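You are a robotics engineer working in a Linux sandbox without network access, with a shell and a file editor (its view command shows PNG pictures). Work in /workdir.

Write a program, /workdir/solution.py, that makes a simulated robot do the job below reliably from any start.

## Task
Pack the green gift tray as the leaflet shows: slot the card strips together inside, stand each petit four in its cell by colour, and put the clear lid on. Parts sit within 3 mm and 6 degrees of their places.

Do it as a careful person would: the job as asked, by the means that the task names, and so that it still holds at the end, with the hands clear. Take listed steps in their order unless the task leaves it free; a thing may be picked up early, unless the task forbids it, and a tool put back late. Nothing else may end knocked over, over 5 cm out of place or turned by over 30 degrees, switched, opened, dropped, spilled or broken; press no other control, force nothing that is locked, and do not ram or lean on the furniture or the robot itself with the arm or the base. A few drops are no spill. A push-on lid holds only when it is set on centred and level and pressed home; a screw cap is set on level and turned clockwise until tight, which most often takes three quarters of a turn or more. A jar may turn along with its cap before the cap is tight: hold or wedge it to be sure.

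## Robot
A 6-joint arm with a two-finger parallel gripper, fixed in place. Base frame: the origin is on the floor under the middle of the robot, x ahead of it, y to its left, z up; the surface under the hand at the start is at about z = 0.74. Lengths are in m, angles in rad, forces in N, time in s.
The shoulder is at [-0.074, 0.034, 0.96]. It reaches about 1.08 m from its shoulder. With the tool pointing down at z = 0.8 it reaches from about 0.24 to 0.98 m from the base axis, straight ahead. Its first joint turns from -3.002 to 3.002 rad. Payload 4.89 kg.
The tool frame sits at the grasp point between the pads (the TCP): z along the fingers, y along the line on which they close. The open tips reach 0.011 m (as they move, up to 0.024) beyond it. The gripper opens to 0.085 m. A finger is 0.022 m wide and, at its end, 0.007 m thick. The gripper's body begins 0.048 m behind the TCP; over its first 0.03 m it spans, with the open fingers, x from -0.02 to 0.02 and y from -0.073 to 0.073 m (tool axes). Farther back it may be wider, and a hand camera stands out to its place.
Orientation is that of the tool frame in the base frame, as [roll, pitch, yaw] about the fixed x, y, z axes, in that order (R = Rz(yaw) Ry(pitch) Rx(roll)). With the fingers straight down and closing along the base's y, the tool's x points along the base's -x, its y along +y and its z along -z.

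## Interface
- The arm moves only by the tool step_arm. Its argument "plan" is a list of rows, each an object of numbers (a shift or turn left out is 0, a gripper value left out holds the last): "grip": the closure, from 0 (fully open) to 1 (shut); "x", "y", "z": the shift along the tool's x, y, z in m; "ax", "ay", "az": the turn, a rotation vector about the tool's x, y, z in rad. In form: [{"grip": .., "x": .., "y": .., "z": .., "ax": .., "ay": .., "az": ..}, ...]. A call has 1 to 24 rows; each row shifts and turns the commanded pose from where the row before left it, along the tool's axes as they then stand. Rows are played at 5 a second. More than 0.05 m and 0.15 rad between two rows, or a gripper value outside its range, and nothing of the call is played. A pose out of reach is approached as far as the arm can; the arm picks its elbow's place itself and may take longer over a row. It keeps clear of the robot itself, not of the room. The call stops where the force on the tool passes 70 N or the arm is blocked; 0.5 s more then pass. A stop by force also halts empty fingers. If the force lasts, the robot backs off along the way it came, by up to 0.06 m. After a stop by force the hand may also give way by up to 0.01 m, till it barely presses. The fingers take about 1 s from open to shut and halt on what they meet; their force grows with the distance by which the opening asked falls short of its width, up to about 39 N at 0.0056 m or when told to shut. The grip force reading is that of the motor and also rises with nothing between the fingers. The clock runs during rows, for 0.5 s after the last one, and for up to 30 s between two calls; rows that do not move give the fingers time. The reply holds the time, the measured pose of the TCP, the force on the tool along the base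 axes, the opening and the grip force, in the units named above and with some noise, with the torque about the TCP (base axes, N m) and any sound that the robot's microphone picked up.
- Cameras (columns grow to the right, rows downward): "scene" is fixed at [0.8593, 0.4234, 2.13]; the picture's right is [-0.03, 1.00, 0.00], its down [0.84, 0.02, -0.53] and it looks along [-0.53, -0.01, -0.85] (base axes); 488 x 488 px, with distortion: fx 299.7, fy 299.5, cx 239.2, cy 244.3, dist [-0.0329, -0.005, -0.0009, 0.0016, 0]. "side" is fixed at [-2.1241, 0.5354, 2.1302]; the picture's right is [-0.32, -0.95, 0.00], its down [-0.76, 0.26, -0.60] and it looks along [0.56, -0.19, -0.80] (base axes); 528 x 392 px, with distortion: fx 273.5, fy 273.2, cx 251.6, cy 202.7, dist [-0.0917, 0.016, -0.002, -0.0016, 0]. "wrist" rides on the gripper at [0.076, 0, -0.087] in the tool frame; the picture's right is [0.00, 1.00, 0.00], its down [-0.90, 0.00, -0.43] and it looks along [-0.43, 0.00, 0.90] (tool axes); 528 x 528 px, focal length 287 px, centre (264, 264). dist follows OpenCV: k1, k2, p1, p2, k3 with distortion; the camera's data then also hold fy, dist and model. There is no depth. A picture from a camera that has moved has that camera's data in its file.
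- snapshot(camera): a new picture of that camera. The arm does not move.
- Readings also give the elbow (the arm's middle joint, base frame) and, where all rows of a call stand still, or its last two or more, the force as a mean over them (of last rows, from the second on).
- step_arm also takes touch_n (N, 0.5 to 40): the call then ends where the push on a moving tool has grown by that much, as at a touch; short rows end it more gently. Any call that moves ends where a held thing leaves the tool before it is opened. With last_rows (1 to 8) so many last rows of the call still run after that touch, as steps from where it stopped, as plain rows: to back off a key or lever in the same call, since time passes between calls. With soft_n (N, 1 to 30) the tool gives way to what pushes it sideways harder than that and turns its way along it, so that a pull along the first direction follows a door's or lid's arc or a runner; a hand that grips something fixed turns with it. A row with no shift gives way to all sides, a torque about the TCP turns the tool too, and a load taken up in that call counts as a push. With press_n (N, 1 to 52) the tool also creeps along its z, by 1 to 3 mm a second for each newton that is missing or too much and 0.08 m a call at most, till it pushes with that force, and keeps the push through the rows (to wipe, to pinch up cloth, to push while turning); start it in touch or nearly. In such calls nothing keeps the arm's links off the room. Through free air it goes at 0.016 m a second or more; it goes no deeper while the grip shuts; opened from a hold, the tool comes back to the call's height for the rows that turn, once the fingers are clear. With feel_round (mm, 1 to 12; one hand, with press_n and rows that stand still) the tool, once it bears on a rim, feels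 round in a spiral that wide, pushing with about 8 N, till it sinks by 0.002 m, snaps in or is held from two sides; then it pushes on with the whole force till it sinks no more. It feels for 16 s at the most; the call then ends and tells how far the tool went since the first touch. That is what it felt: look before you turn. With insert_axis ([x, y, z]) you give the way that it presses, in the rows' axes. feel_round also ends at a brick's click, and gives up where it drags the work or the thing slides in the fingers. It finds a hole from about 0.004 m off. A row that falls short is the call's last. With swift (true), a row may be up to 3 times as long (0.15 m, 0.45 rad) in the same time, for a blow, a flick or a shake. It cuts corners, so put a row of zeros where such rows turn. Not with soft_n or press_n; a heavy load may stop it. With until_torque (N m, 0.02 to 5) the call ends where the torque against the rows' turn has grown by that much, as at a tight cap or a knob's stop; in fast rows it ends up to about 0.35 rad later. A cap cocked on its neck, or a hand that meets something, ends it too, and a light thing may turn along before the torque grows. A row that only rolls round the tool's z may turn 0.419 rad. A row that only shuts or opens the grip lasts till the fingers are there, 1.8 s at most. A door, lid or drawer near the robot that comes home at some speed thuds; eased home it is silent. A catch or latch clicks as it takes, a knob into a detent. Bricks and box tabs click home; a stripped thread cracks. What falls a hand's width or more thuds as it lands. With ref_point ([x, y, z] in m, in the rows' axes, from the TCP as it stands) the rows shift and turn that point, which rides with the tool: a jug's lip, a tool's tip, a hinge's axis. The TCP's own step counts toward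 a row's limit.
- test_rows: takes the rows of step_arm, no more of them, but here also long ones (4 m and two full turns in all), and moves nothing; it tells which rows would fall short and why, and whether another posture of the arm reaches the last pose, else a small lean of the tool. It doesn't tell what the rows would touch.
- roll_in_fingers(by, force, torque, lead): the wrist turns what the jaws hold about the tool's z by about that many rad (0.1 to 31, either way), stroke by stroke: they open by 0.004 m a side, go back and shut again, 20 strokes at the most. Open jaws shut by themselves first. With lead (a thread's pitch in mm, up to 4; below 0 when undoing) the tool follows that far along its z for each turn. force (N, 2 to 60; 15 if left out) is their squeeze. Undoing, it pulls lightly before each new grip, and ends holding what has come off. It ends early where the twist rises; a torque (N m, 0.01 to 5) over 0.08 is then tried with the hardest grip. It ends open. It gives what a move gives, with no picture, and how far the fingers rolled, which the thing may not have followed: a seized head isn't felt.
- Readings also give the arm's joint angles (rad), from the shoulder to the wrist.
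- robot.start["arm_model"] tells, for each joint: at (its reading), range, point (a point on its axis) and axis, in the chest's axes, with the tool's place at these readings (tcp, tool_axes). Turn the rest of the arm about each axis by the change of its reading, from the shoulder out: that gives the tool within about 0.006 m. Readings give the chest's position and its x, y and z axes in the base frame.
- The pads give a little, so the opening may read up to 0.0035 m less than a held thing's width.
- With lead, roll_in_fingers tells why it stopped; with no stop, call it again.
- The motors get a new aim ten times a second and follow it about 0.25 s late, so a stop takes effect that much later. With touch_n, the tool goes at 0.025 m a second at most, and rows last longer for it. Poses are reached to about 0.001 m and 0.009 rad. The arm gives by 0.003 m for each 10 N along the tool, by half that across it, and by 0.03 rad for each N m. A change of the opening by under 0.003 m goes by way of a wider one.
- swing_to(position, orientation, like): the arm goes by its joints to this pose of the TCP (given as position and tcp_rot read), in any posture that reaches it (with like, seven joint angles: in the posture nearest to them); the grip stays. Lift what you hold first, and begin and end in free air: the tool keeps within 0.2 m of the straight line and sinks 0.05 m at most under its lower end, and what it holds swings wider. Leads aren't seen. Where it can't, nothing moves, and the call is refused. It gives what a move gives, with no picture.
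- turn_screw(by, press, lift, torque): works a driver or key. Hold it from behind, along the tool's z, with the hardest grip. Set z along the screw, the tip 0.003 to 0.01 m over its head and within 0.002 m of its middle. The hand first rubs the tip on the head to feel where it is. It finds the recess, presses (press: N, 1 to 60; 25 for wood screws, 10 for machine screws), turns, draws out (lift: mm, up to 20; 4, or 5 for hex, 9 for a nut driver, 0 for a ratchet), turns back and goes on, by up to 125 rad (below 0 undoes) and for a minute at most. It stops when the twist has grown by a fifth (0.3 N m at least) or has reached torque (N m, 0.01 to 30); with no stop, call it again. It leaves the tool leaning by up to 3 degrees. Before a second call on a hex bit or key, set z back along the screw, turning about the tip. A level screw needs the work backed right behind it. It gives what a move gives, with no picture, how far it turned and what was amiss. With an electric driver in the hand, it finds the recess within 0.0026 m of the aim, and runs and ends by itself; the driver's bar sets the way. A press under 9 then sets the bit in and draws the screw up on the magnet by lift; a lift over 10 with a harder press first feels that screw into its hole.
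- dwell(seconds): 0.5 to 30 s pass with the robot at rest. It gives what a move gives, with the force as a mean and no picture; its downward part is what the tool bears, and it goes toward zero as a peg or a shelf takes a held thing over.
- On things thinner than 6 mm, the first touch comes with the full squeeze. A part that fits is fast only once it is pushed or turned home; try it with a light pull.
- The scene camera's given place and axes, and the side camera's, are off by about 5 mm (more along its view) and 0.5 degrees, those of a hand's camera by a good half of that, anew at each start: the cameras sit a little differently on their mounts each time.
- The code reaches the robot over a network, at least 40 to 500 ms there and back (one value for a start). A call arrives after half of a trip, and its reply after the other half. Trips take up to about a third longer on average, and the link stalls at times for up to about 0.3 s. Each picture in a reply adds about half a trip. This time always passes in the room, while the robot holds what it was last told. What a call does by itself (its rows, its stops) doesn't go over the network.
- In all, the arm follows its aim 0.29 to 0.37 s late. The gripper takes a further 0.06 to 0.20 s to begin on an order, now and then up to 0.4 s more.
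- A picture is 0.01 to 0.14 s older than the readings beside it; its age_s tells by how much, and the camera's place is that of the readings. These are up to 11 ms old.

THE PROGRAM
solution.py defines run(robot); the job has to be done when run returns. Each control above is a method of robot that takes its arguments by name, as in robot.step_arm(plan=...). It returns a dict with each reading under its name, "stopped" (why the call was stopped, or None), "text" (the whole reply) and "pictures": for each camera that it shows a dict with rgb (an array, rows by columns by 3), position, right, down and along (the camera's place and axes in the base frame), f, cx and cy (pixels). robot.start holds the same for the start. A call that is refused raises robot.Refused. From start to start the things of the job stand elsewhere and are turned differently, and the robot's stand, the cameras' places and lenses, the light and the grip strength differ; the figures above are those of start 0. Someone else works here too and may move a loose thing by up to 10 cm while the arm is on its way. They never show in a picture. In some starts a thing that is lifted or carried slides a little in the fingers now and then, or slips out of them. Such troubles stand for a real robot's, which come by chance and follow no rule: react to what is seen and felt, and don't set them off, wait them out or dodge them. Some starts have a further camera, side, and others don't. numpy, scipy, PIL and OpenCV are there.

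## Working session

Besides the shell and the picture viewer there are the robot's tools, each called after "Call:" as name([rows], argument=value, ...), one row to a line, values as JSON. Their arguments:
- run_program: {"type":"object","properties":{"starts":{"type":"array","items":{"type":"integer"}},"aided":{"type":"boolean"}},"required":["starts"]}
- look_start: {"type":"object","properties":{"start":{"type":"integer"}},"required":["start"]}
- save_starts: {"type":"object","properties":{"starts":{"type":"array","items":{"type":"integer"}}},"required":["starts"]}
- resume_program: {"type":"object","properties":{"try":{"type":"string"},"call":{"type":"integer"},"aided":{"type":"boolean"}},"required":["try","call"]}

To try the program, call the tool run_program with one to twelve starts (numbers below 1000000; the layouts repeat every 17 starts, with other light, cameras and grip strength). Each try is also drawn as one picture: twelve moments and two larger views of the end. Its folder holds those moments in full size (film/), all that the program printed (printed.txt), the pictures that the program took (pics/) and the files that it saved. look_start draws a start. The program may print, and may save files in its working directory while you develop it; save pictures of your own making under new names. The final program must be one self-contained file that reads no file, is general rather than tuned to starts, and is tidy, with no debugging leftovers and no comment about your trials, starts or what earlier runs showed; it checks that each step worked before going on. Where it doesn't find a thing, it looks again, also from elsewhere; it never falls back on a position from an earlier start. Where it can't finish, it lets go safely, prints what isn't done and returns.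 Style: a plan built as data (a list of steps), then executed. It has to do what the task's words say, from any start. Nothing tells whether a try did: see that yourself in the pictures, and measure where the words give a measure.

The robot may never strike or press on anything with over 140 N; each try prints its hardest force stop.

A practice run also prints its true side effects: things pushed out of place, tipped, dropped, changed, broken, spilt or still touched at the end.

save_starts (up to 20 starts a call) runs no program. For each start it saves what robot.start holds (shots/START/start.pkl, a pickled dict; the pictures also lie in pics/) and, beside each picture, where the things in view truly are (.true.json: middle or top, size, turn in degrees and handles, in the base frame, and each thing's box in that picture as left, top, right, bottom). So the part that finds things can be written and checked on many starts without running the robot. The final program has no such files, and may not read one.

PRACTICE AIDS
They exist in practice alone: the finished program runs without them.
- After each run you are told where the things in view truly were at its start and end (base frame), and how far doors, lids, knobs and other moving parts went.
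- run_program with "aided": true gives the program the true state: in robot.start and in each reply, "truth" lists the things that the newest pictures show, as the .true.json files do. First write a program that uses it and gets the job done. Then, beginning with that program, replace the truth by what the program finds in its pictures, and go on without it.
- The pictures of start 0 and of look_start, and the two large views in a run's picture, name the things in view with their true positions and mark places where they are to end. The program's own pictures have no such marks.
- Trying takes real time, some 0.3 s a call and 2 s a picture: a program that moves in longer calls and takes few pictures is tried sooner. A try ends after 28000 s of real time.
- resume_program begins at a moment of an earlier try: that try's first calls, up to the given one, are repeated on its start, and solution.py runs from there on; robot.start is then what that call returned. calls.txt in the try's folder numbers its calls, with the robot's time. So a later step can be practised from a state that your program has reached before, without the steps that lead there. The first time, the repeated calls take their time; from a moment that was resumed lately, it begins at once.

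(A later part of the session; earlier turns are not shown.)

```bash
cd /workdir && cat src/d_job.py
```

```text
# ---------------------------------------------------------------- the job

# Views of the tray for checking the camera: (ahead of its middle, height, quarter turns, pitch).
CALIBRATION_VIEWS = [(0.09, 0.82, -1, 0), (0, 0.91, -1, 0), (0, 1.05, 0, 0), (-0.1, 0.87, 0, -0.35),
                     (0.02, 0.88, 0, 0.35), (0, 0.91, 1, 0), (0.09, 0.82, 1, 0)]
STRIP_GRIP = {"long": (-0.054, 0, 0.0085), "short": (0.027, 0, 0.0085)}     # the TCP from a strip's place
# A strip is barely shorter than the tray is wide, so one lower corner goes in first and meets its wall:
# (that corner's distance ahead of its place, its height over the floor, how far it dips under the other).
STRIP_PATH = [(-0.003, 0.036, 0.009), (-0.003, 0.0153, 0.009), (0.001, 0.0153, 0.009),
              (0.002, 0.0153, 0), (0.0015, -0.003, 0)]
# The lid goes on in the same way, one long rim first.
LID_PATH = [(0.0025, 0.04, 0.012), (0.0025, 0.0145, 0.012), (-0.001, 0.0145, 0.012),
            (-0.001, 0.0145, 0), (-0.001, -0.006, 0)]
SPARE_SPOT = (0.0, -0.135)            # bare table beside the rack, in the rack's axes
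WALL_ROOM = 0.08                      # that the wrist needs at the right end of the table
BENCH_SPOTS = [(-0.05, -0.01), (0.03, -0.01), (0.11, -0.01)]                # on the empty rack


def strip_block(kind, strip):
    return Block(strip, (STRIP_LENGTH[kind] / 2, 0), STRIP_THICKNESS / 2)


def cake_block(cake):
    return Block(raised(cake, 0.002), (0, 0), CAKE_WIDTH / 2 + 0.0005)


class Workplace:
    """What is known of the table, how to look at it, and how to take hold of things."""

    def __init__(self, robot):
        self.arm = Arm(robot)
        self.failures = Trouble, robot.Refused, np.linalg.LinAlgError, ValueError
        self.table = self.tray = self.rack = self.lid = None
        self.racked = []              # (kind, place) of the strips that stand in the rack
        self.slotted = {}             # (kind, x) of the strips in the tray: how far each is twisted
        self.loose = []               # (colour, place) of the upright petits fours outside the tray
        self.cells = {}               # as read_cells gives them
        self.held = None              # the kind of thing in the hand, and the pose in that thing's axes
        self.lost = None              # the kind of thing that went astray, and about where
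        self.missed = []              # the poses of the grips tried since the last good one

    # ------------------------------------------------------------ what stands where

    def slot(self, kind, x):
        return within(self.tray, x, 0, GRID_TOP, 0 if kind == "long" else QUARTER)

    def standing_strips(self):
        slotted = [(kind, within(self.slot(kind, x), 0, 0, 0, twist)) for (kind, x), twist in self.slotted.items()]
        return [strip_block(*strip) for strip in self.racked + slotted]

    def standing_cakes(self):
        packed = [(found[0], within(self.tray, *cell + found[1], FLOOR + CAKE_HEIGHT))
                  for cell, found in self.cells.items() if found]
        return self.loose + packed

    def screens(self):
        """What may hide part of a petit four: the tray's walls, the strips and the rack."""
        middles = [side * way * (TRAY_HALF + 0.0015) for way in np.eye(2) for side in (-1, 1)]
        walls = [Block(within(self.tray, *middle, WALL[:, 1].max()), TRAY_HALF * (middle == 0), 0.0015)
                 for middle in middles]
        return walls + self.standing_strips() + [Block(raised(self.rack, RACK_HEIGHT), RACK_HALF, 0)]

    def blocks(self, but=None):
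        """Everything that the hand must keep clear of, but a petit four at a given place."""
        cakes = [cake_block(cake) for _, cake in self.standing_cakes() if but is None or apart(cake, but) > 0.015]
        room_wall = Block(within(self.table.place, 0, -self.table.half[1] - 1.03, 2), (2, 1), 0)
        return self.screens() + cakes + [
            room_wall, leaflet_stand(self.table),
            Block(place_at(TABLE_MIDDLE, TABLE), (2, 2), 0), Block(raised(self.tray, FLOOR), TRAY_HALF + 0.009, 0),
            Block(self.lid, LID_HALF, 0), Block(raised(self.lid, KNOT_HEIGHT), BOW_HALF, 0)]

    def on_rack(self, place):
        return box(*to_local(self.rack, place[:3])[:2], *RACK_HALF)

    def cell_of(self, place):
        x, y, _ = to_local(self.tray, place[:3])
        return next((cell for cell in CELLS if box(x - cell[0], y - cell[1], CELL / 2 + 0.001, CELL / 2 + 0.001)), None)

    # ------------------------------------------------------------ looking

    def look_from(self, pose, stride=0.04):
        """A view from a pose, or from as near to it as the room's wall beyond the rack allows."""
        if self.table is not None:
            too_far = WALL_ROOM - self.table.half[1] - to_local(self.table.place, pose[:3])[1]
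            pose = pose + np.r_[axes_of(self.table.place)[:, 1] * max(too_far, 0), 0, 0, 0]
        self.arm.travel(pose, stride)
        return self.arm.look(self.table)

    def look_down(self, position, height):
        return self.look_from(place_at(position, height, self.arm.polar(position)[1]))

    def survey(self, lean=-0.1):
        """Look over the table from high up, for the rough places of everything."""
        arm, views = self.arm, []
        arm.rise(1.0, 0.04)
        if not self.held:
            arm.grip(FULL_OPENING)
        for bearing in np.radians([85, 50, 18]):
            arm.travel(place_at(arm.pivot, 1.18, bearing, lean, ahead=0.5))
            views.append(arm.look(self.table))
        for name, find in (("tray", find_tray), ("rack", find_rack), ("lid", find_lid)):
            before = getattr(self, name)
            place = before if self.held and self.held[0] == name else find(views, TABLE_MIDDLE, 0.7)
            if place is None:
                if lean < -0.2:
                    raise Trouble(f"the {name} is nowhere to be seen")
                return self.survey(lean - 0.12)
            if name == "tray" and before is not None:
                place[3] = nearest_turn(place[3], before[3])
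            setattr(self, name, place)
        self.table, self.loose = self.table or find_table(views, self.rack), []
        for view in views:
            self.note_cakes(view, TABLE_MIDDLE, 0.7, forget=0)
        log('survey', mm(self.tray), mm(self.rack), mm(self.lid), [(c, mm(p[:2])) for c, p in self.loose])  #DBG
        return views

    def note_cakes(self, view, centre, half, forget=0.03):
        """Take note of the upright petits fours round a position, and forget any that are gone from it."""
        self.loose = [(colour, cake) for colour, cake in self.loose if apart(cake, centre) > forget]
        found = find_cakes(view, place_at(centre, TABLE + 0.002 + CAKE_HEIGHT), (half, half))
        found = [cake for cake in found if not self.on_rack(cake[1]) and self.cell_of(cake[1]) is None]
        if not self.racked and apart(centre, self.rack) < half + 0.15:
            found += find_cakes(view, raised(self.rack, RACK_HEIGHT + CAKE_HEIGHT), RACK_HALF)
        for colour, cake in found:
            self.loose = [other for other in self.loose if apart(other[1], cake) > 0.028] + [(colour, cake)]

    def look_at_tray(self, pose_for, stride=0.04):
        """A view from the pose that pose_for() gives for the tray's place, once that place is confirmed."""
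        for attempt in range(4):
            view = self.look_from(pose_for(), stride)
            tray = fit_tray(view, self.tray)
            log('tray', None if tray is None else mm((tray - self.tray)[[0, 1, 3]]))  #DBG
            if tray is not None and apart(tray, self.tray) < 0.006 and abs(tray[3] - self.tray[3]) < 0.05:
                self.tray = tray
                return view
            if tray is None:
                view = self.look_from(place_at(self.tray, 1.0 + 0.03 * attempt, self.tray[3] + QUARTER), stride)
                rough = find_tray([view], self.tray, 0.35)
                if rough is None:
                    self.survey()
                    continue
                rough[3] = nearest_turn(rough[3], self.tray[3])
                tray = fit_tray(view, rough)
                tray = rough if tray is None else tray
            self.tray = tray
        raise Trouble("the tray is not clearly seen")

    def inspect(self):
        """Look at what is in the tray."""
        view = self.look_at_tray(lambda: place_at(self.tray, 0.93, self.tray[3] + QUARTER))
        for kind, x in self.slotted:
            self.note_strip(view, kind, x)
        self.cells = read_cells(view, self.tray)
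        log('inspect', mm(list(self.slotted.values())), {(round(c[0] / CELL + 2.5), int(c[1] > 0)): f and (f[0][0], mm(f[1])) for c, f in self.cells.items()})  #DBG
        return view

    def note_strip(self, view, kind, x):
        seen = fit_line(view, self.slot(kind, x), STRIP_LENGTH[kind] / 2, 0.014)
        log('  line', kind, None if seen is None else mm(relative(self.slot(kind, x), seen)[[1, 3]])) if (kind, x) not in self.slotted else 0  #DBG
        if seen is not None and apart(seen, self.slot(kind, x)) < 0.003:
            self.slotted[kind, x] = relative(self.slot(kind, x), seen)[3]

    def look_at_rack(self):
        for _ in range(2):
            view = self.look_from(place_at(self.rack, 1.05, self.rack[3], ahead=0.02))
            rough = find_rack([view], self.rack, 0.35)
            rack = None if rough is None else fit_rack(view, rough)
            if rack is not None:
                self.rack, self.racked = rack, find_strips(view, rack)
                log('rack', mm(rack[[0, 1, 3]]), ''.join(k[0] for k, _ in self.racked))  #DBG
                return
            self.survey()
        raise Trouble("the rack is not clearly seen")

    def look_at_lid(self, near, tilt_spread=FIXED):
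        """The lid's exact place, or None."""
        rough = find_lid([self.look_down(near, 1.0)], near, 0.3)
        if rough is None:
            self.survey()
            rough = self.lid
        views = [self.look_from(place_at(rough, height, rough[3], ahead=ahead))
                 for height, ahead in ((0.96, 0.06), (0.88, -0.01))]
        lid = fit_lid(views, rough, 0.02 if tilt_spread > FIXED else FIXED, 0.2, tilt_spread)
        log('lid', mm(rough), mm(lid))  #DBG
        if tilt_spread == FIXED:
            self.lid = rough if lid is None else lid
        return lid

    def look_at_obstacles(self):
        """Bring the places of the lid and the tray up to date, before reaching in between them."""
        self.arm.grip(0.04)
        self.look_at_lid(self.lid)
        self.look_at_tray(lambda: place_at(self.tray, 0.93, self.tray[3] + QUARTER))

    def best_fit(self, kind, view_sets, centre, reach, ruled_out=()):
        """The kind and place of the fallen strip or "cake" that a set of views shows best, or None."""
        known, screens = self.standing_strips(), []
        if kind == "cake":
            known, screens = [cake_block(cake) for _, cake in self.standing_cakes()], self.screens()
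        fits = [fit_fallen(views, kind, [*known, *ruled_out], screens, centre, reach) for views in view_sets]
        kind, place, score = max(fits, key=lambda fit: fit[2])
        log('fit', len(view_sets[0]), kind, mm(place[:3]), np.degrees(place[3:]).round().tolist(), 'up', axes_of(place)[:, 2].round(2).tolist(), score)  #DBG
        return (kind, place) if score > 0.025 else None

    def look_round(self, spot, height, ahead=-0.02):
        """Views of a spot from three sides, with the hand upright."""
        arm, views = self.arm, []
        for turn in (2.1, 0, -2.1):
            pose = place_at(spot, height, arm.polar(spot)[1] + turn, ahead=ahead)
            distance, bearing = arm.polar(pose)
            pose[:2] = place_at(arm.pivot, 0, bearing, ahead=min(distance, UPRIGHT_REACH))[:2]
            views.append(self.look_from(pose))
        return views

    def sightings(self, kind, near):
        """Spots where a fallen thing may be: those seen round a given one, then those seen anywhere."""
        ruled_out = []
        for look, centre, reach, count in ((lambda: [self.look_round(near, 0.95)], near, 0.17, 2),
                                           (lambda: [[view] for view in self.survey()], TABLE_MIDDLE, 0.65, 5)):
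            view_sets = look()
            for _ in range(count):
                found = self.best_fit(kind, view_sets, centre, reach, ruled_out)
                if found is None:
                    break
                yield found[1]
                ruled_out.append(Block(place_at(found[1], found[1][2] + 0.013), (0, 0), 0.04))

    def find_fallen(self, kind, near, is_there=False):
        """The kind and exact place of a fallen strip or "cake", confirmed from three sides."""
        self.arm.grip(FULL_OPENING)
        height, reach = (0.93, 0.12) if kind == "long" else (0.85, 0.04)
        for spot in chain([near] * is_there, self.sightings(kind, near)):
            for _ in range(2):
                found = self.best_fit(kind, [self.look_round(spot, height)], spot, reach)
                if found is None:
                    break
                if apart(found[1], spot) < 0.7 * reach:
                    return found
                spot = found[1]
        raise Trouble("what has fallen is nowhere to be seen")

    # ------------------------------------------------------------ taking and letting go

    def take(self, kind, thing, grip):
        """Come down along the fingers onto a thing, grip it, lift it and check the grip."""
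        arm, beyond = self.arm, 0.003 * grip.lands
        way = [*grip.by_way_of, within(grip.pose, 0, 0, -beyond)]
        self.missed.append(grip.pose)
        arm.grip(grip.opening)
        arm.travel(within(way[0], 0, 0, 0.028))
        left = arm.feel(way, 6 if grip.by_way_of else 2.5, 0.002 if grip.lands or grip.by_way_of else 0.004)
        log('take', kind, mm(grip.pose), grip.opening, 'left', mm(left))  #DBG
        if left > 0.002 + 2 * beyond:
            raise Trouble("the fingers met something on the way down")
        if grip.lands:
            arm.move(raised(arm.aim, -0.001))
        self.shut(kind, thing, grip)
        arm.move(raised(arm.aim, 0.02), 0.005)
        if arm.opening > 1.8 * grip.width:
            arm.move(raised(arm.aim, -0.02), 0.005)
            self.let_go()
            raise Trouble("the fingers have caught something else as well")
        self.missed = []

    def shut(self, kind, thing, grip):
        arm = self.arm
        arm.grip(0)
        if arm.opening < 0.001 or abs(arm.opening - grip.width) > 0.006:
            arm.grip(grip.opening)
            raise Trouble(f"the fingers did not get the {kind} one")
        self.held = kind, relative(squared(relative(arm.pose, thing)), np.zeros(6))

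    def holding_at(self, place):
        """The pose that brings the held thing to a place."""
        return within(place, *self.held[1])

    def held_place(self, pose):
        return within(pose, *relative(self.held[1], np.zeros(6)))
< truncated lines 281-513 >
...(kind, strip + shift, blocks)):
                break
        if shift is None:
            return None
        log('shift', mm(shift[:2]), below)  #DBG
        arm.grip(0)
        arm.travel(raised(pose, 0.03))
        if arm.feel([raised(pose, -below)], 2):
            arm.wipe(shift, 3)
        else:
            arm.feel([arm.aim + shift], 3)
        arm.move(raised(arm.aim, 0.03))
        return strip + shift

    # ------------------------------------------------------------ the petits fours

    def is_filled(self, cell):
        found = self.cells.get(cell)
        return bool(found) and found[0] == CELLS[cell] and np.hypot(*found[1]) < 0.002

    def fill_cell(self, cell):
        colour, middle = CELLS[cell], within(self.tray, *cell, FLOOR + CAKE_HEIGHT)
        if cell not in self.cells:
            self.take_cake(colour, self.choose_cake(colour))
            self.lower_cake(cell)
        elif self.cells[cell] and self.cells[cell][0] == colour and len(self.missed) % 4 < 3:
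            self.take_cake(colour, within(middle, *self.cells[cell][1]))
            self.lower_cake(cell)
        else:
            del self.cells[cell]
            self.right_cake(middle)
        self.inspect()

    def spare_cakes(self, colour):
        """The upright petits fours of a colour that are not in a cell of that colour."""
        return [cake for other, cake in self.standing_cakes() if other == colour != CELLS.get(self.cell_of(cake))]

    def choose_cake(self, colour):
        """A spare petit four: rather none that was just missed, rather one that is in the way, else the nearest."""
        for search in (self.survey, lambda: self.right_cake(self.tray)):
            if not self.spare_cakes(colour):
                search()
        if not self.spare_cakes(colour):
            raise Trouble(f"no {colour} petit four is at hand")
        return min(self.spare_cakes(colour), key=lambda cake: (
            sum(apart(cake, pose) < 0.02 for pose in self.missed),
            not (self.on_rack(cake) or self.cell_of(cake)), self.arm.polar(cake)[0]))

    def take_cake(self, colour, cake):
        arm, bearing, cell = self.arm, self.arm.polar(cake)[1], self.cell_of(cake)
        arm.grip(0.046)
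        views = [self.look_from(place_at(cake, 0.9, bearing, ahead=0.02))]
        if cell is None:
            self.note_cakes(views[0], cake, 0.16)
            cake = min(self.spare_cakes(colour), key=lambda other: apart(other, cake), default=None)
            if cake is None or apart(cake, views[0].pose) > 0.12:
                raise Trouble("the petit four is not where it was")
        views.append(self.look_from(place_at(cake, 0.83, bearing, ahead=-0.01)))
        seen = fit_ring(views, colour, place_at(cake, cake[2]), 0.005)
        log('ring', colour, None if seen is None else mm(seen[:3]), fit_ring.last)  #DBG
        if seen is None:
            self.loose = [other for other in self.loose if other[1] is not cake]
            self.missed.append(cake)
            self.lost = colour, cake
            raise Trouble("the petit four is not clearly seen")
        grip = self.cake_grip(raised(seen, -CAKE_HEIGHT / 2))
        self.take(colour, place_at(seen, seen[2], grip.pose[3]), grip)
        self.loose = [other for other in self.loose if apart(other[1], seen) > 0.02]
        self.cells.pop(cell, None)

    def cake_grip(self, middle):
        """The best grip on a petit four. In a cell, only one that lies or stands on its head has a hold over the grid."""
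        arm, axis = self.arm, axes_of(middle)[:, 2]
        in_cell = self.cell_of(middle) and middle[2] < TABLE + GRID_TOP - 0.004
        if abs(axis[2]) < 0.3:
            axis = axes_of(place_at(middle, 0, heading(axis)))[:, 0]
        if in_cell and axis[2] >= 0:
            middle = np.r_[middle[:2], TABLE + FLOOR + CAKE_WIDTH / 2, middle[3:]]
        grips = [grip._replace(pose=arm.leaning_out(grip.pose, tip_reach(grip.width)))
                 for grip in cake_grips(middle[:3], axis, arm.polar(middle)[1])]
        grip = best_grip(grips, self.blocks(but=middle), self.missed)
        if in_cell and (grip is None or axis[2] > 0.95 or len(self.missed) % 3 == 2):
            return cell_grip(self.tray, middle)
        if grip is None:
            self.missed.append(middle)
            raise Trouble("there is no room to grip the petit four")
        return grip

    def lower_cake(self, cell):
        """Bring the held petit four down into a cell as far as the fingers can go, and let it go."""
        arm, colour = self.arm, self.held[0]

        def goal(x=cell[0]):
            return self.holding_at(within(self.tray, x, cell[1], FLOOR + CAKE_HEIGHT, QUARTER))

        view = self.look_at_tray(lambda: raised(goal(np.clip(cell[0], -0.07, 0.07)), 0.08), 0.03)
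        self.check_hold()
        expected = self.held_place(view.pose)
        found = [cake for other, cake in find_cakes(view, expected, (0.028, 0.028)) if other == colour]
        seen = fit_ring([view], colour, found[0] if found else expected, 0.003, 0.15)
        log('in hand', len(found), None if seen is None else mm(relative(expected, seen)), fit_ring.last)  #DBG
        if seen is not None:
            if abs(relative(expected, seen)[4]) < 0.1:
                seen = fit_ring([view], colour, within(expected, *to_local(expected, seen[:3])), 0.002)
            log('  level', None if seen is None else mm(relative(expected, seen)), fit_ring.last)  #DBG
            if seen is not None:
                self.held = colour, relative(seen, view.pose)
        pose = goal()
        tips = to_base(pose, hand_points(CAKE_WIDTH))[:, 2].min()
        pose = raised(pose, max(TABLE + GRID_TOP + 0.001 - tips, 0))
        arm.move(raised(goal(), STRIP_HEIGHT + 0.006), 0.02, [raised(goal(), 0.06)])
        left = arm.feel([pose], 2, 0.003)
        log('lower', mm(left), 'drop', mm(pose[2] - goal()[2]))  #DBG
        if left > 0.005:
            raise Trouble("the petit four met something on the way down")
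        self.let_go(0.008)

    def retrieve_cake(self, colour, near):
        """Find a petit four that has gone astray, and have it stand upright."""
        packed = {cell: self.cells[cell] for cell in CELLS if self.is_filled(cell)}
        self.inspect()
        self.cells.update({cell: packed[cell] for cell in packed if not self.cells.get(cell)})    # hidden under it
        self.note_cakes(self.look_down(near, 0.98), near, 0.25, forget=0.1)
        if sum(other == colour for other, _ in self.standing_cakes()) < list(CELLS.values()).count(colour):
            self.right_cake(near)

    def right_cake(self, near):
        """Take a fallen petit four to the empty rack and turn it there till it stands upright."""
        self.look_at_obstacles()
        self.look_at_rack()
        for round_ in range(7):
            colour, middle = self.find_fallen("cake", near, is_there=round_ > 0)
            axis, ahead = axes_of(middle)[:, 2], self.rack[3] + QUARTER
            on_bench = self.on_rack(middle) and abs(to_local(self.rack, middle[:3])[1]) < 0.05
            self.lost = (colour, middle) if on_bench else None
            if on_bench and axis[2] < 0.5 and (axis[2] < -0.97 or np.cos(heading(axis) - ahead) > 0.8):
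                near = self.turn_cake(colour, middle, ahead if axis[2] < -0.97 else heading(axis))
            else:
                self.loose.append(("fallen", place_at(middle, middle[2] + CAKE_WIDTH / 2)))
                grip = self.cake_grip(middle)     # without room for one, it stays noted as being in the way
                self.loose.pop()
                self.take(colour, within(middle, 0, 0, CAKE_HEIGHT / 2), grip)
                near = self.bench_cake()
            self.note_cakes(self.look_down(near, 0.9), near, 0.05)
            if any(apart(cake, near) < 0.03 for _, cake in self.loose):
                self.lost = None
                return
        raise Trouble("the petit four does not stand up")

    def bench_cake(self):
        """Put the held petit four on the empty rack, its top toward the tray's side if it lies."""
        arm, colour = self.arm, self.held[0]
        spots = [within(self.rack, *spot, RACK_HEIGHT + CAKE_HEIGHT / 2) for spot in BENCH_SPOTS]
        spot = max(spots, key=lambda s: min([0.06] + [apart(s, cake) for _, cake in self.loose]))
        axis = axes_of(self.held_place(arm.aim))[:, 2]
        yaw = self.rack[3] + (0 if abs(axis[2]) > 0.95 else nearest_turn(QUARTER + arm.aim[3] - heading(axis), 0, 2 * np.pi))
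        pose = place_at((0, 0), 0, yaw, arm.aim[4])
        pose[:3] = spot[:3] - within(self.held_place(pose), 0, 0, -CAKE_HEIGHT / 2)[:3]
        self.set_down(pose)
        self.let_go()
        self.lost = colour, spot
        return spot

    def turn_cake(self, colour, middle, yaw):
        """Grip a petit four with the hand leaning one way and set it down leaning the other."""
        middle = place_at(middle, TABLE + RACK_HEIGHT + CAKE_WIDTH / 2 + 0.001)
        start, end = (within(place_at(middle, middle[2], yaw, pitch), 0, 0, tip_reach(CAKE_WIDTH) - 0.005)
                      for pitch in (0.96, -0.44))
        self.take(colour, within(start, 0, 0, -0.004), Grip(start, 0.046, CAKE_WIDTH))
        self.arm.move(raised(end, 0.02), 0.01)
        self.set_down(end)
        self.let_go()
        return middle

    # ------------------------------------------------------------ the lid

    def is_closed(self):
        return self.closed

    def take_lid(self, near, tilt_spread=FIXED):
        self.arm.grip(0.04)
        lid = self.look_at_lid(near, tilt_spread)
        if lid is None:
            raise Trouble("the lid is not clearly seen")
        self.take("lid", lid, Grip(within(lid, 0, 0, tip_reach(KNOT_WIDTH) + 0.0026), 0.038, KNOT_WIDTH))
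        self.arm.rise(0.88)

    def seat(self):
        return place_at(self.tray, TABLE + FLOOR + LID_HEIGHT, self.tray[3])

    def close_lid(self):
        self.take_lid(self.lid)
        if self.lower_lid() > 0.005:
            raise Trouble("the lid does not go on")
        self.arm.feel([raised(self.arm.aim, -0.008)], 18, 0.001)
        self.let_go(0.016)
        self.lost = "lid", self.seat()
        views = [self.look_from(place_at(self.tray, height, self.tray[3], ahead=ahead))
                 for height, ahead in ((0.88, -0.02), (0.96, 0.06))]
        lid, tray = fit_lid(views, self.seat(), 0.005, 0.2, 0.05), fit_tray(views[0], self.tray)
        self.tray = self.tray if tray is None else tray
        log('lid end', None if lid is None else mm(relative(self.seat(), lid)))  #DBG
        if lid is None or (np.abs(relative(self.seat(), lid)) > [0.003, 0.003, 0.002, 0.03, 1, 0.04]).any():
            raise Trouble("the lid does not sit right")
        self.lost, self.closed = None, True

    def lower_lid(self):
        """Lower the held lid onto the tray, one long rim first; tells how far short of its seat it stopped."""
        view = self.look_at_tray(lambda: within(self.holding_at(self.seat()), -0.03, 0, 0.075), 0.03)
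        self.check_hold()
        seen = fit_lid([view], self.held_place(view.pose), 0.002, FIXED)
        log('lid in hand', None if seen is None else mm(relative(self.held_place(view.pose), seen)))  #DBG
        if seen is None:
            return np.inf
        self.held = "lid", relative(seen, view.pose)
        side = LID_HALF[1]
        rims = [within(self.seat(), 0, side + ahead, height - LID_HEIGHT, 0, 0, -dip / (2 * side))
                for ahead, height, dip in LID_PATH]
        poses = [self.holding_at(within(rim, 0, -side, LID_HEIGHT)) for rim in rims]
        self.arm.move(poses[0], 0.02)
        short_of = self.arm.feel(poses[1:], 6) + LID_PATH[-1][1]
        log('lid short_of', mm(short_of))  #DBG
        return short_of

    def put_lid_back(self):
        self.arm.rise(0.88)
        self.arm.travel(raised(self.holding_at(self.lid), 0.075), 0.03)
        self.set_down(self.holding_at(self.lid))
        self.let_go(0.016)
        self.inspect()

    def retrieve_lid(self, near):
        self.lost = "lid", near
        self.take_lid(near, tilt_spread=0.2)
        self.lost = None
        self.put_lid_back()


# ---------------------------------------------------------------- the plan

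Step = namedtuple("Step", "stage what is_done do arguments")
MOST_TRIES = 10                       # of one step in a row
MOST_ROUNDS = 150
MOST_KNOCKS = 3


def make_plan():
    """The steps in the leaflet's order; those of one stage may be done in any order."""
    plan = [Step(0, "find the parts and check the camera", Job.is_calibrated, Job.calibrate, ())]
    plan += [Step(1 if kind == "long" else 2, f"slot in the {kind} strip at {1000 * x:.0f} mm",
                  Job.is_slotted, Job.slot_strip, (kind, x)) for kind, x in STRIPS]
    plan += [Step(3, "set the strips square", Job.is_square, Job.square_strips, ())]
    plan += [Step(3, f"stand a {colour} petit four at ({1000 * cell[0]:.0f}, {1000 * cell[1]:.0f}) mm",
                  Job.is_filled, Job.fill_cell, (cell,))
             for colour in CAKE_COLOURS for cell in CELLS if CELLS[cell] == colour]
    return plan + [Step(4, "put the lid on", Job.is_closed, Job.close_lid, ())]


def open_steps(plan, job):
    return [step for step in plan if not step.is_done(job, *step.arguments)]


def carry_out(plan, job):
    """Keep doing the least tried open step of the earliest open stage, tidying up after any trouble."""
    tries, troubled = dict.fromkeys(plan, 0), False
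    for _ in range(MOST_ROUNDS):
        tries = {step: 0 if step.is_done(job, *step.arguments) else tries[step] for step in plan}
        step = min(open_steps(plan, job), key=lambda step: (step.stage, tries[step]), default=None)
        if step is None or tries[step] >= MOST_TRIES or job.arm.knocks >= MOST_KNOCKS:
            return
        if globals().get('STOP', lambda j: 0)(job): return  #DBG
        keep(job)  #DBG
        try:
            if troubled:
                log('==== tidy')  #DBG
                job.tidy()
                troubled = False
            else:
                log('====', step.what)  #DBG
                tries[step] += 1
                step.do(job, *step.arguments)
        except job.failures as trouble:
            log('TROUBLE', trouble)  #DBG
            tries[step] += troubled
            troubled = True
        except Exception:  #DBG
            import traceback; log('CRASH', traceback.format_exc()); print(traceback.format_exc()); return  #DBG


def run(robot):
    robot = Recorder(robot)  #DBG
    job, plan = Job(robot), make_plan()  #FINAL
    job, plan = new_job(robot), make_plan()  #DBG
    globals().get('PRELUDE', id)(job)  #DBG
    carry_out(plan, job)
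    job.leave()
    if open_steps(plan, job):
        if "STOP" not in globals() or not STOP(job): print("Not done:", "; ".join(step.what for step in open_steps(plan, job))[:100])  #DBG
        print("Not done:", "; ".join(step.what for step in open_steps(plan, job)))  #FINAL
```

```bash
cd /workdir && sed -n 278,516p src/d_job.py
```

```text
    def held_place(self, pose):
        return within(pose, *relative(self.held[1], np.zeros(6)))

    def check_hold(self):
        if self.arm.opening < 0.001:
            raise Trouble("the held thing has slipped out")

    def set_down(self, pose, leeway=0.008, force=2):
        """Carry the held thing to a pose and lower it till it stands."""
        self.arm.travel(raised(pose, 0.02), 0.03)
        left = self.arm.feel([raised(pose, -leeway)], force)
        log('set_down', mm(left - leeway))  #DBG
        self.check_hold()

    def let_go(self, margin=0.01):
        self.check_hold()
        self.arm.grip(self.arm.opening + margin)
        self.held = None
        self.arm.move(raised(self.arm.aim, 0.04), 0.01)


class Job(Workplace):
    """The steps that pack the tray, each with its test, and the ways to put right what went wrong."""

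    calibrated = closed = False
    lid_home = None

    # ------------------------------------------------------------ getting ready

    def is_calibrated(self):
        return self.calibrated

    def calibrate(self):
        """Find everything, then how the camera sits on its mount from views all round the tray."""
        self.survey()
        self.look_at_tray(lambda: place_at(self.tray, 1.05, self.tray[3] + QUARTER))
        views = [self.look_from(place_at(self.tray, height, self.tray[3] + QUARTER * (1 + turn), pitch, ahead))
                 for ahead, height, turn, pitch in CALIBRATION_VIEWS]
        mount, tray, worst = fit_mount(views, self.tray)
        log('mount', mm(mount), mm(tray), worst)  #DBG
        if worst > 0.8:
            raise Trouble("the views of the tray do not agree")
        self.arm.mount, self.tray, self.calibrated = mount, tray, True

    def free_hand(self):
        """Rise, and put down whatever is still held."""
        arm = self.arm
        if self.held and arm.opening < 0.001:
            self.lost, self.held = (self.held[0], self.held_place(arm.aim)), None
        arm.rise(TRAVEL_HEIGHT)
        if self.held:
            kind = self.held[0]
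            (self.put_lid_back if kind == "lid" else self.lay_strip_aside if kind in STRIP_LENGTH else self.bench_cake)()

    def tidy(self):
        """After a trouble: free the hand, and see to whatever has gone astray."""
        self.free_hand()
        if self.lost and self.lost[0] not in STRIP_LENGTH:
            (kind, near), self.lost = self.lost, None
            self.retrieve_lid(near) if kind == "lid" else self.retrieve_cake(kind, near)
        if self.slotted:
            self.inspect()

    def leave(self):
        """End with the hand empty and clear of everything, as far as that can be done."""
        for action in (self.free_hand, lambda: self.arm.grip(0.05), lambda: self.arm.rise(1.0, 0.04)):
            with suppress(*self.failures):
                action()

    # ------------------------------------------------------------ the strips

    def is_slotted(self, kind, x):
        return (kind, x) in self.slotted

    def slot_strip(self, kind, x):
        """Once a strip is between the walls it is let go: if it is askew there, lifting it would lift the tray."""
        self.take_strip(kind)
        for regrips in range(3):
            if regrips:
                self.regrip_strip()
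            if self.lower_strip(kind, x) < 0.0165:
                break
        else:
            raise Trouble("the strip does not go in")
        self.let_go()
        self.lost = kind, self.slot(kind, x)
        self.press_home(kind, x)
        self.note_strip(self.inspect(), kind, x)
        if (kind, x) not in self.slotted:
            raise Trouble("the strip is not seen in its place")
        self.lost = None

    def strip_grip(self, kind, strip):
        return Grip(within(strip, *STRIP_GRIP[kind]), 0.014, STRIP_THICKNESS)

    def take_strip(self, kind):
        """Take a strip that has gone astray, else the nearest one in the rack."""
        self.look_at_rack()
        strips = [place for other, place in self.racked if other == kind]
        wanted = sum(other == kind and (other, x) not in self.slotted for other, x in STRIPS)
        if len(strips) < wanted and self.pick_up_strip(kind, self.lost[1] if self.lost else self.rack):
            return
        if not strips:
            raise Trouble("there is no room to grip the fallen strip")
        strip = min(strips, key=lambda place: self.arm.polar(place)[0])
        view = self.look_from(raised(self.strip_grip(kind, strip).pose, 0.08))
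        piece = STRIP_GRIP[kind][0] - STRIP_GRIP["short"][0]
        seen = fit_line(view, within(strip, piece), STRIP_LENGTH["short"] / 2, 0.01)
        seen = None if seen is None else fit_end(view, within(seen, -piece), kind)
        if seen is None:
            raise Trouble("the strip is not where it was")
        self.take(kind, seen, self.strip_grip(kind, seen))
        self.racked = [other for other in self.racked if other[1] is not strip]

    def lower_strip(self, kind, x):
        """Lower the held strip into its place, one end first; tells how far short of the floor it stopped."""
        arm = self.arm
        view = self.look_at_tray(lambda: raised(self.holding_at(self.slot(kind, x)), 0.075), 0.03)
        self.check_hold()
        seen = fit_end(view, self.held_place(view.pose), kind)
        if seen is None:
            return np.inf
        self.held = kind, relative(seen, view.pose)
        end = STRIP_LENGTH[kind] / 2
        corners = [within(self.slot(kind, x), end + ahead, 0, height - STRIP_HEIGHT, 0, dip / (2 * end))
                   for ahead, height, dip in STRIP_PATH]
        poses = [self.holding_at(within(corner, -end, 0, STRIP_HEIGHT)) for corner in corners]
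        arm.move(poses[0], 0.02)
        short_of = arm.feel(poses[1:], 5) + STRIP_PATH[-1][1]
        log('short_of', mm(short_of))  #DBG
        return short_of

    def press_home(self, kind, x):
        """Push a strip down with the shut fingers, and feel that it is down."""
        self.arm.grip(0)
        pose = raised(self.slot(kind, x), tip_reach(0))
        self.arm.move(raised(pose, 0.016), 0.01)
        high = self.arm.feel([raised(pose, -0.004)], 5) - 0.004
        log('press_home', mm(high))  #DBG
        if abs(high) > 0.0025:
            raise Trouble("the strip does not go home")

    def twisted_strips(self):
        return [strip for strip, twist in self.slotted.items() if abs(twist) > 0.06]

    def is_square(self):
        return not self.twisted_strips()

    def square_strips(self):
        """Turn twisted strips square by shutting the fingers on one of their ends, just over the wall."""
        arm = self.arm
        for kind, x in self.twisted_strips():
            end = STRIP_LENGTH[kind] / 2
            opening = 2 * abs(self.slotted[kind, x]) * end + 0.01
            grips = [Grip(within(self.slot(kind, x), side * (end + 0.006), 0, tip_reach(0) - 0.004), opening, 0)
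                     for side in (-1, 1)]
            cakes = [cake_block(cake) for _, cake in self.standing_cakes()]
            for grip in sorted(grips, key=lambda grip: -room(grip, cakes)):
                arm.grip(opening)
                arm.travel(raised(grip.pose, 0.02))
                if arm.feel([grip.pose], 2) < 0.0015:
                    arm.grip(0)
                    arm.grip(0.008)
                    break
        self.inspect()

    def regrip_strip(self):
        """Stand the held strip on the table, loosen the fingers, and grip it anew in the usual way."""
        arm, kind = self.arm, self.held[0]
        self.set_down(self.holding_at(within(self.rack, *SPARE_SPOT, STRIP_HEIGHT)), 0.012, force=6)
        strip = self.held_place(arm.aim)
        strip = place_at(strip, TABLE + STRIP_HEIGHT, strip[3])
        arm.grip(0.007)
        self.held, self.lost = None, (kind, strip)
        grip = self.strip_grip(kind, strip)
        arm.move(grip.pose, 0.006, [place_at(arm.aim, grip.pose[2], arm.aim[3])])
        self.shut(kind, strip, grip)

    def lay_strip_aside(self):
        """Lay the held strip flat on the table beside the rack."""
        kind, spot = self.held[0], within(self.rack, *SPARE_SPOT)
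        pose = self.held[1]
        self.set_down(within(spot, pose[0], 0, tip_reach(0) + 0.012, 0, 0, -0.3), 0.012)
        self.let_go(0.04)
        self.lost = kind, spot

    def strip_grips(self, kind, strip, blocks):
        """The best pinch of a fallen strip's faces and the best grip across its height, each None without room."""
        arm, bearing = self.arm, self.arm.polar(strip)[1]
        pinches = [grip for grip in face_grips(kind, strip, bearing) if arm.can_turn_to(grip.pose)]
        return (best_grip(pinches, blocks, self.missed),
                best_grip(edge_grips(kind, face_up(strip, blocks), bearing), blocks, self.missed))

    def pick_up_strip(self, kind, strip):
        """Get a fallen strip into the hand by its upper edge; tells whether there was room for that."""
        pinch = across = None
        for round_ in range(7):
            self.lost = kind, strip
            if not (pinch or across):
                self.look_at_obstacles()
            _, strip = self.find_fallen(kind, strip, is_there=round_ > 0)
            blocks, upright = self.blocks(), axes_of(strip)[2, 2] > 0
            pinch, across = self.strip_grips(kind, strip, blocks)
            if pinch and (upright or not across):
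                turn = nearest_turn(0, relative(strip, pinch.pose)[3])
                self.take(kind, within(strip, 0, 0, STRIP_HEIGHT / 2, turn), pinch)
                if upright:
                    self.regrip_strip()
                    return True
                self.lay_strip_aside()
                strip = self.lost[1]
            elif across:
                self.take(kind, face_up(strip, blocks), across)
                strip = self.lean_strip_on_rack()
            else:
                strip = self.shift_strip(kind, strip, blocks)
                if strip is None:
                    return False
        raise Trouble("the fallen strip does not stand up")

    def lean_strip_on_rack(self):
        """Let the strip, held across its height, tip over the rack's side so that it leans there with one end free."""
        kind = self.held[0]
        along = STRIP_LENGTH[kind] / 2 - RACK_HALF[0] - (0.033 if kind == "short" else 0.045)
        strip = within(self.rack, along, -RACK_HALF[1] - 0.004, RACK_HEIGHT, 0, 0, 0.35)
        self.set_down(self.holding_at(strip))
        self.arm.move(raised(self.arm.aim, 0.001))
        self.let_go(0.005)
        return strip

    def shift_strip(self, kind, strip, blocks):
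        """Slide a fallen strip to where it can be gripped, else as far as it goes; gives that place or None."""
        arm, shift = self.arm, None
        for shift, pose, below in slides(kind, face_up(strip, blocks), blocks, self.table):
            if any(self.strip_grips(kind, strip + shift, blocks)):
                break
        if shift is None:
            return None
```

```bash
cd /workdir && cat src/c_arm.py src/z_dev.py
```

```text
# ---------------------------------------------------------------- the arm

class Arm:
    """Moves the tool by absolute poses, grips, and looks through the wrist camera."""

    def __init__(self, robot):
        self.robot, self.reading = robot, robot.start
        self.pivot = np.array(robot.start["arm_model"]["point"][0][:2])
        self.aim = self.pose
        self.offset = robot.start["pictures"]["wrist"]["position"] - to_base(self.aim, TOOL_AXES @ CAMERA_AT)
        self.mount = np.zeros(6)
        self.knocks = 0

    @property
    def pose(self):
        axes = Rotation.from_euler("xyz", self.reading["tcp_rot"]).as_matrix() @ TOOL_AXES
        pose = place_of(self.reading["position"], axes)
        pose[3] = nearest_turn(pose[3], self.polar(pose)[1], 2 * np.pi)
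        return pose

    @property
    def opening(self):
        return self.reading["gripper_width"]

    def polar(self, point):
        """Distance and bearing from the first joint's axis."""
        return apart(point, self.pivot), heading(np.subtract(point[:2], self.pivot))

    def can_turn_to(self, pose):
        return abs(nearest_turn(pose[3] - self.polar(pose)[1], 0, 2 * np.pi)) < MOST_TURN

    def in_range(self, pose):
        """The pose with its yaw within the last joint's range."""
        bearing = self.polar(pose)[1]
        turn = np.clip(nearest_turn(pose[3] - bearing, 0, 2 * np.pi), -MOST_TURN, MOST_TURN)
        return np.r_[pose[:3], bearing + turn, pose[4:]]

    def leaning_out(self, pose, about=0.0):
        """The pose, its fingers tipped outward round a point so far beyond the TCP if the reach needs it."""
        bearing = self.polar(pose)[1]
        for lean in np.arange(0, 0.9, 0.02):
            turn = Rotation.from_rotvec(lean * np.array([np.sin(bearing), -np.cos(bearing), 0]))
            axes = turn.as_matrix() @ axes_of(pose)
            leaning = place_of(to_base(pose, -about * UP) + about * axes[:, 2], axes)
            wrist = to_base(place_at(leaning, max(leaning[2], TRAVEL_HEIGHT)), axes[:, 2] * WRIST_BACK)
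            if apart((self.polar(wrist)[0], wrist[2]), SHOULDER) < WRIST_REACH:
                break
        return self.in_range(leaning)

    def way(self, start, end, stride):
        """Poses from one to another, swinging round the first joint's axis."""
        start, end = (np.r_[self.polar(pose), pose[2:]] for pose in (start, end))
        change = end - start
        length = np.linalg.norm(change[:3] * [1, max(start[0], end[0]), 1])
        count = int(np.ceil(max(length / stride, np.abs(change[3:]).sum() / min(10 * stride, 0.13), 1)))
        return [np.r_[self.pivot + p[0] * np.array([np.cos(p[1]), np.sin(p[1])]), p[2:]]
                for p in np.linspace(start, end, count + 1)[1:]]

    def follow(self, poses, **options):
        """Play rows through the poses; tells whether a touch that was asked for ended them."""
        for first in range(0, len(poses), 24):
            rows = []
            for pose in poses[first:first + 24]:
                axes = axes_of(self.aim) @ TOOL_AXES
                turn = Rotation.from_matrix(axes.T @ axes_of(pose) @ TOOL_AXES).as_rotvec()
                change = np.r_[(pose[:3] - self.aim[:3]) @ axes, turn]
                rows.append(dict(zip(("x", "y", "z", "ax", "ay", "az"), change.tolist())))
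                self.aim = pose
            self.reading = self.robot.step_arm(plan=rows, **options)
            stop = self.reading["stopped"]
            if stop and "as was asked" in stop:
                return True
            if stop or "out of reach" in self.reading["text"]:
                self.aim = self.pose
                self.knocks += bool(stop) and "left the tool" not in stop
                raise Trouble(stop or "a pose is out of reach")
        return False

    def move(self, goal, stride=0.04, by_way_of=()):
        """Go through free air to a pose."""
        goal = self.leaning_out(goal)
        corners, poses = [self.aim, *by_way_of, goal], []
        for start, end in zip(corners, corners[1:]):
            if np.abs(end - start).max() > 0.0002:
                poses += self.way(start, end, stride) + [end]
        self.follow(poses + [goal])
        if (np.abs(self.pose - goal) > np.repeat((0.007, 0.03), 3)).any():
            self.aim = self.pose
            self.follow(self.way(self.aim, goal, stride) + [goal])

    def travel(self, goal, stride=0.04):
        """Like move, but up first, then across above everything on the table, then down."""
        goal = self.leaning_out(goal)
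        far = apart(self.aim, goal) > 0.012 or np.abs(self.aim - goal)[3:].max() > 0.12
        corners = [raised(pose, max(TRAVEL_HEIGHT - pose[2], 0)) for pose in (self.aim, goal)]
        self.move(goal, stride, corners if far else ())

    def rise(self, height, stride=0.02):
        if self.aim[2] < height:
            self.move(raised(self.aim, height - self.aim[2]), stride)

    def feel(self, poses, force, stride=0.002):
        """Go slowly through the poses till the push grows by `force`; tells how far from the last that was.

        Slow moves are the exact ones, so what is left over after one goes toward correcting the aim.
        """
        poses = [self.in_range(pose) for pose in poses]
        for goal in poses:
            change, weights = goal - self.aim, np.repeat((1, 0.04), 3)
            if self.follow(self.way(self.aim, goal, stride), touch_n=force):
                self.aim = goal + change * ((self.pose - goal) * weights @ change) / (change * weights @ change)
                return max(np.linalg.norm((self.aim - poses[-1])[:3]), 0.0001)
        log('  feel', mm(self.pose - self.aim))  #DBG
        self.aim = self.aim + 0.35 * (self.pose - self.aim)
        return 0.0

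    def wipe(self, shift, force):
        """Slide the fingertips by a shift while they push down."""
        self.follow(self.way(self.aim, self.aim + shift, 0.0015), press_n=force)
        self.aim = raised(self.pose, -GIVE * force)

    def grip(self, opening):
        closure = float(np.clip(1 - opening / FULL_OPENING, 0, 1))
        self.reading = self.robot.step_arm(plan=[{"grip": closure}, {"z": 0.0}, {"z": 0.0}])

    def look(self, table):
        picture = self.robot.snapshot(camera="wrist")["pictures"]["wrist"]
        return View(picture, self.opening, self.offset, self.mount, table)


# ---------------------------------------------------------------- choosing a grip

# A grip that "lands" goes on till the fingertips touch what the thing lies on.
Grip = namedtuple("Grip", "pose opening width merit lands by_way_of", defaults=(0.0, False, ()))
# The shifts worth trying for a fallen strip that cannot be gripped where it is: along it and across it.
SHIFTS = sorted(product(np.arange(-6, 7) * 0.02, np.arange(-3, 4) * 0.011), key=np.linalg.norm)[1:]


def grip_at(tips, left, up, opening, width, merit=0.0, lands=False):
    """The grip with the fingertips' middle at a point, closing along `left`, the wrist toward `up`."""
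    up = up - left * (up @ left)
    up = up / np.linalg.norm(up)
    pose = place_of(tips + up * tip_reach(width), np.stack([np.cross(left, up), left, up], 1))
    return Grip(pose, opening, width, merit, lands)


@lru_cache(maxsize=None)
def hand_points(opening):
    """Points on the fingers, the gripper's body, the camera and the wrist, in a pose's axes."""
    tip, half = -tip_reach(0), opening / 2
    levels = [(tip + z, 0.011, half, half + thick) for z, thick in
              ((0, 0.0075), (0.005, 0.008), (0.01, 0.009), (0.015, 0.012), (0.02, 0.016), (0.03, 0.022))]
    levels += [(0.015, 0.021, half, half + 0.03), (0.048, 0.021, 0, 0.073), (0.08, 0.045, 0, 0.073),
               (WRIST_BACK, 0.05, 0, 0.06)]
    points = [(x, side * y, z) for z, wide, inner, outer in levels for side in (-1, 1)
              for x in np.linspace(-wide, wide, 7) for y in np.linspace(inner, outer, 3)]
    return np.array(points + [(x, y, 0.075) for x in (-0.1, -0.06) for y in (-0.025, 0.025)])


def clearance(points, blocks):
    """The least distance between the points and the blocks."""
    least, low = np.inf, points[:, 2].min()
    for block in blocks:
        if block.place[2] < low - 0.005:
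            continue
        local = to_local(block.place, points)
        out = np.abs(local[:, :2]) - block.half
        aside = np.hypot(*np.maximum(out, 0).T) + np.minimum(out.max(1), 0) - block.radius
        least = min(least, np.maximum(aside, local[:, 2]).min())
    return least


def room(grip, blocks):
    """The least distance between the blocks and the hand at a grip, from open to nearly shut on the thing."""
    openings = grip.opening + 0.006 * grip.lands, (grip.opening + grip.width) / 2, grip.width
    points = np.concatenate([hand_points(round(opening, 3)) for opening in openings])
    points = to_base(grip.pose, points + (tip_reach(0) - tip_reach(grip.width)) * UP)
    if grip.lands:
        points -= 0.002 * UP
        blocks = [block for block in blocks if block.place[2] > points[:, 2].min() + 0.003]
    return clearance(points, blocks)


def best_grip(grips, blocks, missed=()):
    """The grip with the most merit and room, rather not one that has missed; None where the hand fits nowhere."""
    def worth(space, grip):
        misses = sum(apart(grip.pose, pose) < 0.008 and abs(np.sin(grip.pose[3] - pose[3])) < 0.4 for pose in missed)
        return 4 * min(space, 0.003) + grip.merit - 0.015 * misses

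    rated = [(room(grip, blocks), grip) for grip in grips if axes_of(grip.pose)[2, 2] > 0.55]
    return max((pair for pair in rated if pair[0] > 0.0004), key=lambda pair: worth(*pair), default=(0, None))[1]


def squared(inside):
    """A thing's place in a pose's axes, once the shutting fingers have centred it and turned it square."""
    axes = axes_of(inside)
    side = axes[:, np.argmax(np.abs(axes[1]))]
    angle = np.arccos(min(abs(side[1]), 1))
    turn = Rotation.from_rotvec(np.cross(side * np.sign(side[1]), [0, 1, 0]) / np.sinc(angle / np.pi))
    return place_of(inside[:3] * [1, abs(inside[1]) > 0.011, 1], turn.as_matrix() @ axes)


def face_grips(kind, strip, bearing):
    """Pinches of a fallen strip's faces from its higher edge, the hand less slanted than the strip."""
    along, _, up = (axes_of(strip) * np.sign(axes_of(strip)[2, 2])).T
    last = STRIP_LENGTH[kind] / 2 - 0.0115
    for way, slack in product((along, -along), (0.2, 0.4, 0.6)):
        frame = place_of(np.zeros(3), np.stack([way, np.cross(up, way), up], 1))
        frame[5] -= np.clip(frame[5], -slack, slack)
        _, left, wrist = axes_of(frame).T
        for x, depth in product(np.linspace(-last, last, 5 if kind == "short" else 15), (0.007, 0.01, 0.013)):
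            slant = depth * (up @ left)
            tips = strip[:3] + x * along + (STRIP_HEIGHT / 2 - depth) * up + slant / 2 * left
            merit = depth - 0.02 * abs(x) - 0.01 * slack + 0.001 * np.cos(frame[3] - bearing)
            yield grip_at(tips, left, wrist, 0.013 + abs(slant), STRIP_THICKNESS, merit)


def face_up(strip, blocks):
    """A lying strip's place with z out of its upper face and y toward its upper edge.

    One that is nearly level and close over a block is taken to lie on that.
    """
    _, normal, left = axes_of(strip).T
    up = normal * np.sign(normal[2])
    flat = place_of(strip[:3], np.stack([np.cross(left, up), left, up], 1))
    under = max((block.place[2] for block in blocks if covers(block, flat) and block.place[2] < flat[2] + 0.002),
                default=TABLE)
    lies_on = up[2] > 0.94 and flat[2] - under < 0.006
    return place_at(flat, under + STRIP_THICKNESS / 2, flat[3]) if lies_on else flat


def strip_clearance(kind, flat, blocks):
    """The least distance between a fallen strip's upper face and the blocks; below 0 if it rests on an edge."""
    outline = list(product(np.linspace(-0.5, 0.5, 21) * STRIP_LENGTH[kind], (-0.012, 0.012), (0.001,)))
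    return clearance(to_base(flat, outline), blocks)


def edge_grips(kind, flat, bearing):
    """Grips across a lying strip's height, off its slots, the hand tipped so that the pads' corners get down to it."""
    along, left, up = axes_of(flat).T
    left = left * np.sign(np.cos(flat[3] - bearing))
    spots = [x for x in np.arange(-6.5, 7) * 0.012 if abs(x) < STRIP_LENGTH[kind] / 2]
    for x, way, gap in product(spots, (along, -along), (0.002, 0.0035, 0.005)):
        yield grip_at(flat[:3] + x * along + 0.011 * way + 0.0003 * up, left, up - 0.12 * way,
                      STRIP_HEIGHT + 2 * gap, STRIP_HEIGHT, 2 * gap - 0.03 * abs(x), lands=True)


def sliding_poses(kind, flat, x, y, blocks):
    """Poses from which the shut fingers can slide a fallen strip by (x, y) in its axes, and how far below to feel.

    They push it from behind, or drag it from above if it lies level and rests on no edge.
    """
    along, left, _ = axes_of(place_at(flat, 0, flat[3])).T
    lying = axes_of(flat)[2, 2] > 0.9
    for aside in (0, -0.007, 0.007, -0.012, 0.012):
        if y == 0:
            behind = to_base(flat, (-np.sign(x) * (STRIP_LENGTH[kind] / 2 + 0.018), 0, 0)) + aside * left
            yield grip_at(behind + (0.001 if lying else -0.005) * UP, along, UP, 0, 0).pose, 0.008 * lying
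        if lying and abs(aside) < 0.01 and strip_clearance(kind, flat, blocks) > 0:
            for spot in (0, -0.03, 0.03):
                yield grip_at(to_base(flat, (spot, aside, 0.004)), left, UP, 0, 0).pose, 0.008


def slides(kind, flat, blocks, table):
    """The shifts of a fallen strip for which there is room, shortest first, each with its sliding pose."""
    least = min(strip_clearance(kind, flat, blocks), 0) - 0.001
    for x, y in SHIFTS:
        shift = np.r_[axes_of(place_at(flat, 0, flat[3])) @ (x, y, 0), 0, 0, 0]
        if covers(table, flat + shift, -0.02) and strip_clearance(kind, flat + shift, blocks) > least:
            for pose, below in sliding_poses(kind, flat, x, y, blocks):
                if all(room(Grip(pose + part * shift, 0, 0), blocks) > 0.001 for part in np.linspace(0, 1, 7)):
                    yield shift, pose, below
                    break


def cake_grips(middle, axis, bearing):
    """Grips from above on a petit four whose axis has any direction: on its sides or, if it lies, on its ends."""
    steep, high = abs(axis[2]), axis * np.sign(axis[2]) * CAKE_HEIGHT / 2
    top = middle + high * (steep, steep, 1)
    best = 0.008 if axis[2] > 0.95 or steep < 0.3 else 0.014    # a shallow hold lets it down deep into its cell
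    yaws = bearing + np.radians(np.arange(-90, 91, 10)) if steep > 0.95 else [heading(axis)]
    for yaw, depth, gap in product(yaws, (0.004, 0.006, 0.008, 0.011, 0.014), (0.003, 0.006)):
        if depth > 0.005 or axis[2] < 0.95:
            merit = gap - 2 * abs(depth - best) - 0.002 * abs(nearest_turn(yaw - bearing, 0))
            left = np.cross(UP, axes_of(place_at(top, 0, nearest_turn(yaw, bearing)))[:, 0])
            yield grip_at(top - depth * UP, left, UP, CAKE_WIDTH + 2 * gap, CAKE_WIDTH, merit)
    if steep < 0.7:
        left, up = axis * np.sign(np.sin(heading(axis) - bearing)), (UP - axis * axis[2]) / np.sqrt(1 - steep ** 2)
        for depth, gap in product((0.005, 0.007, 0.01), (0.002, 0.004, 0.006)):
            yield grip_at(middle + (CAKE_WIDTH / 2 - depth) * up, left, up, CAKE_HEIGHT + 2 * gap, CAKE_HEIGHT,
                          gap + 2 * depth - 0.03)


def cell_grip(tray, middle):
    """A grip on a petit four in a cell: one finger first nudges it to the wall, to get down beside it."""
    x, y, _ = to_local(tray, middle[:3])
    over, down = GRID_TOP + 0.0018, FLOOR + 0.0218
    path = [(min(abs(y), 0.032), over), (0.0355, over), (0.0355, down), (0.0315, down)]
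    poses = [within(tray, x, np.sign(y) * out, height + tip_reach(0.04)) for out, height in path]
    return Grip(poses[-1], 0.04, CAKE_WIDTH, by_way_of=poses[:-1])


def mm(v):
    return None if v is None else np.round(np.asarray(v, float) * 1000, 1).tolist()


def log(*a):
    with open('log.txt', 'a') as f:
        print(*a, file=f)


class Recorder:
    def __init__(s, robot):
        s.r, s.start, s.n, s.Refused = robot, robot.start, 0, robot.Refused
        import pickle
        pickle.dump({k: v for k, v in robot.start.items() if k != 'pictures'}, open('start.pkl', 'wb'))

    def __getattr__(s, name):
        def call(**k):
            s.n += 1
            r = getattr(s.r, name)(**k)
            if name == 'snapshot':
                log('  #%d pic' % s.n)
                if 'truth' in r:
                    import pickle
                    with open('truth.pkl', 'ab') as f:
                        pickle.dump((s.n, r['truth']), f)
            elif 'position' in r:
                extra = r['text'].split('\n')
                extra = [l for l in extra if not any(l.startswith(x) for x in ('clock', 'position', 'tcp_rot', 'force', 'torque', 'gripper_width', 'grasp_force', 'joint angles', 'elbow', 'chest', 'joints allow'))]
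                o = {a: b for a, b in k.items() if a != 'plan'}
                log('  #%d t%.1f n%d' % (s.n, r['clock'], len(k.get('plan', []))), o or '', mm(r['position']), r['tcp_rot'], 'F', r['force'], 'T', r['torque'], 'w', r['gripper_width'], r['grasp_force'], ' '.join(extra)[:200])
            return r
        return call


def keep(job):
    import pickle
    def plain(v):
        return tuple(v) if isinstance(v, Block) else v
    with open('states.pkl', 'ab') as f:
        pickle.dump((job.arm.robot.n, {k: plain(v) for k, v in vars(job).items() if k not in ('arm', 'failures')}, {k: v for k, v in vars(job.arm).items() if k not in ('robot', 'reading')}), f)


def new_job(robot):
    if 'RESUME' not in globals():
        job = Job(robot); job.failures = Trouble, robot.Refused
        return job
    import pickle, base64
    n, j, a = pickle.loads(base64.b64decode(RESUME))
    job, arm = Job.__new__(Job), Arm.__new__(Arm)
    vars(job).update(j); vars(arm).update(a); job.arm, arm.robot, robot.n = arm, robot, n
    job.missed = []
    job.failures = Trouble, robot.Refused; arm.knocks = 0
    if 'cells' not in j: job.cells = {c: (CELLS[c], np.zeros(2)) for c in job.packed}
    job.table = job.table and Block(*job.table)
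    arm.reading = robot.step_arm(plan=[{"z": 0.0}])
    try:
        if job.held: job.tidy()
    except Trouble as e:
        log('TROUBLE', e); job.tidy()
    log('mount', mm(arm.mount), mm(job.tray), 0); log('offset', mm(arm.offset))
    return job
```

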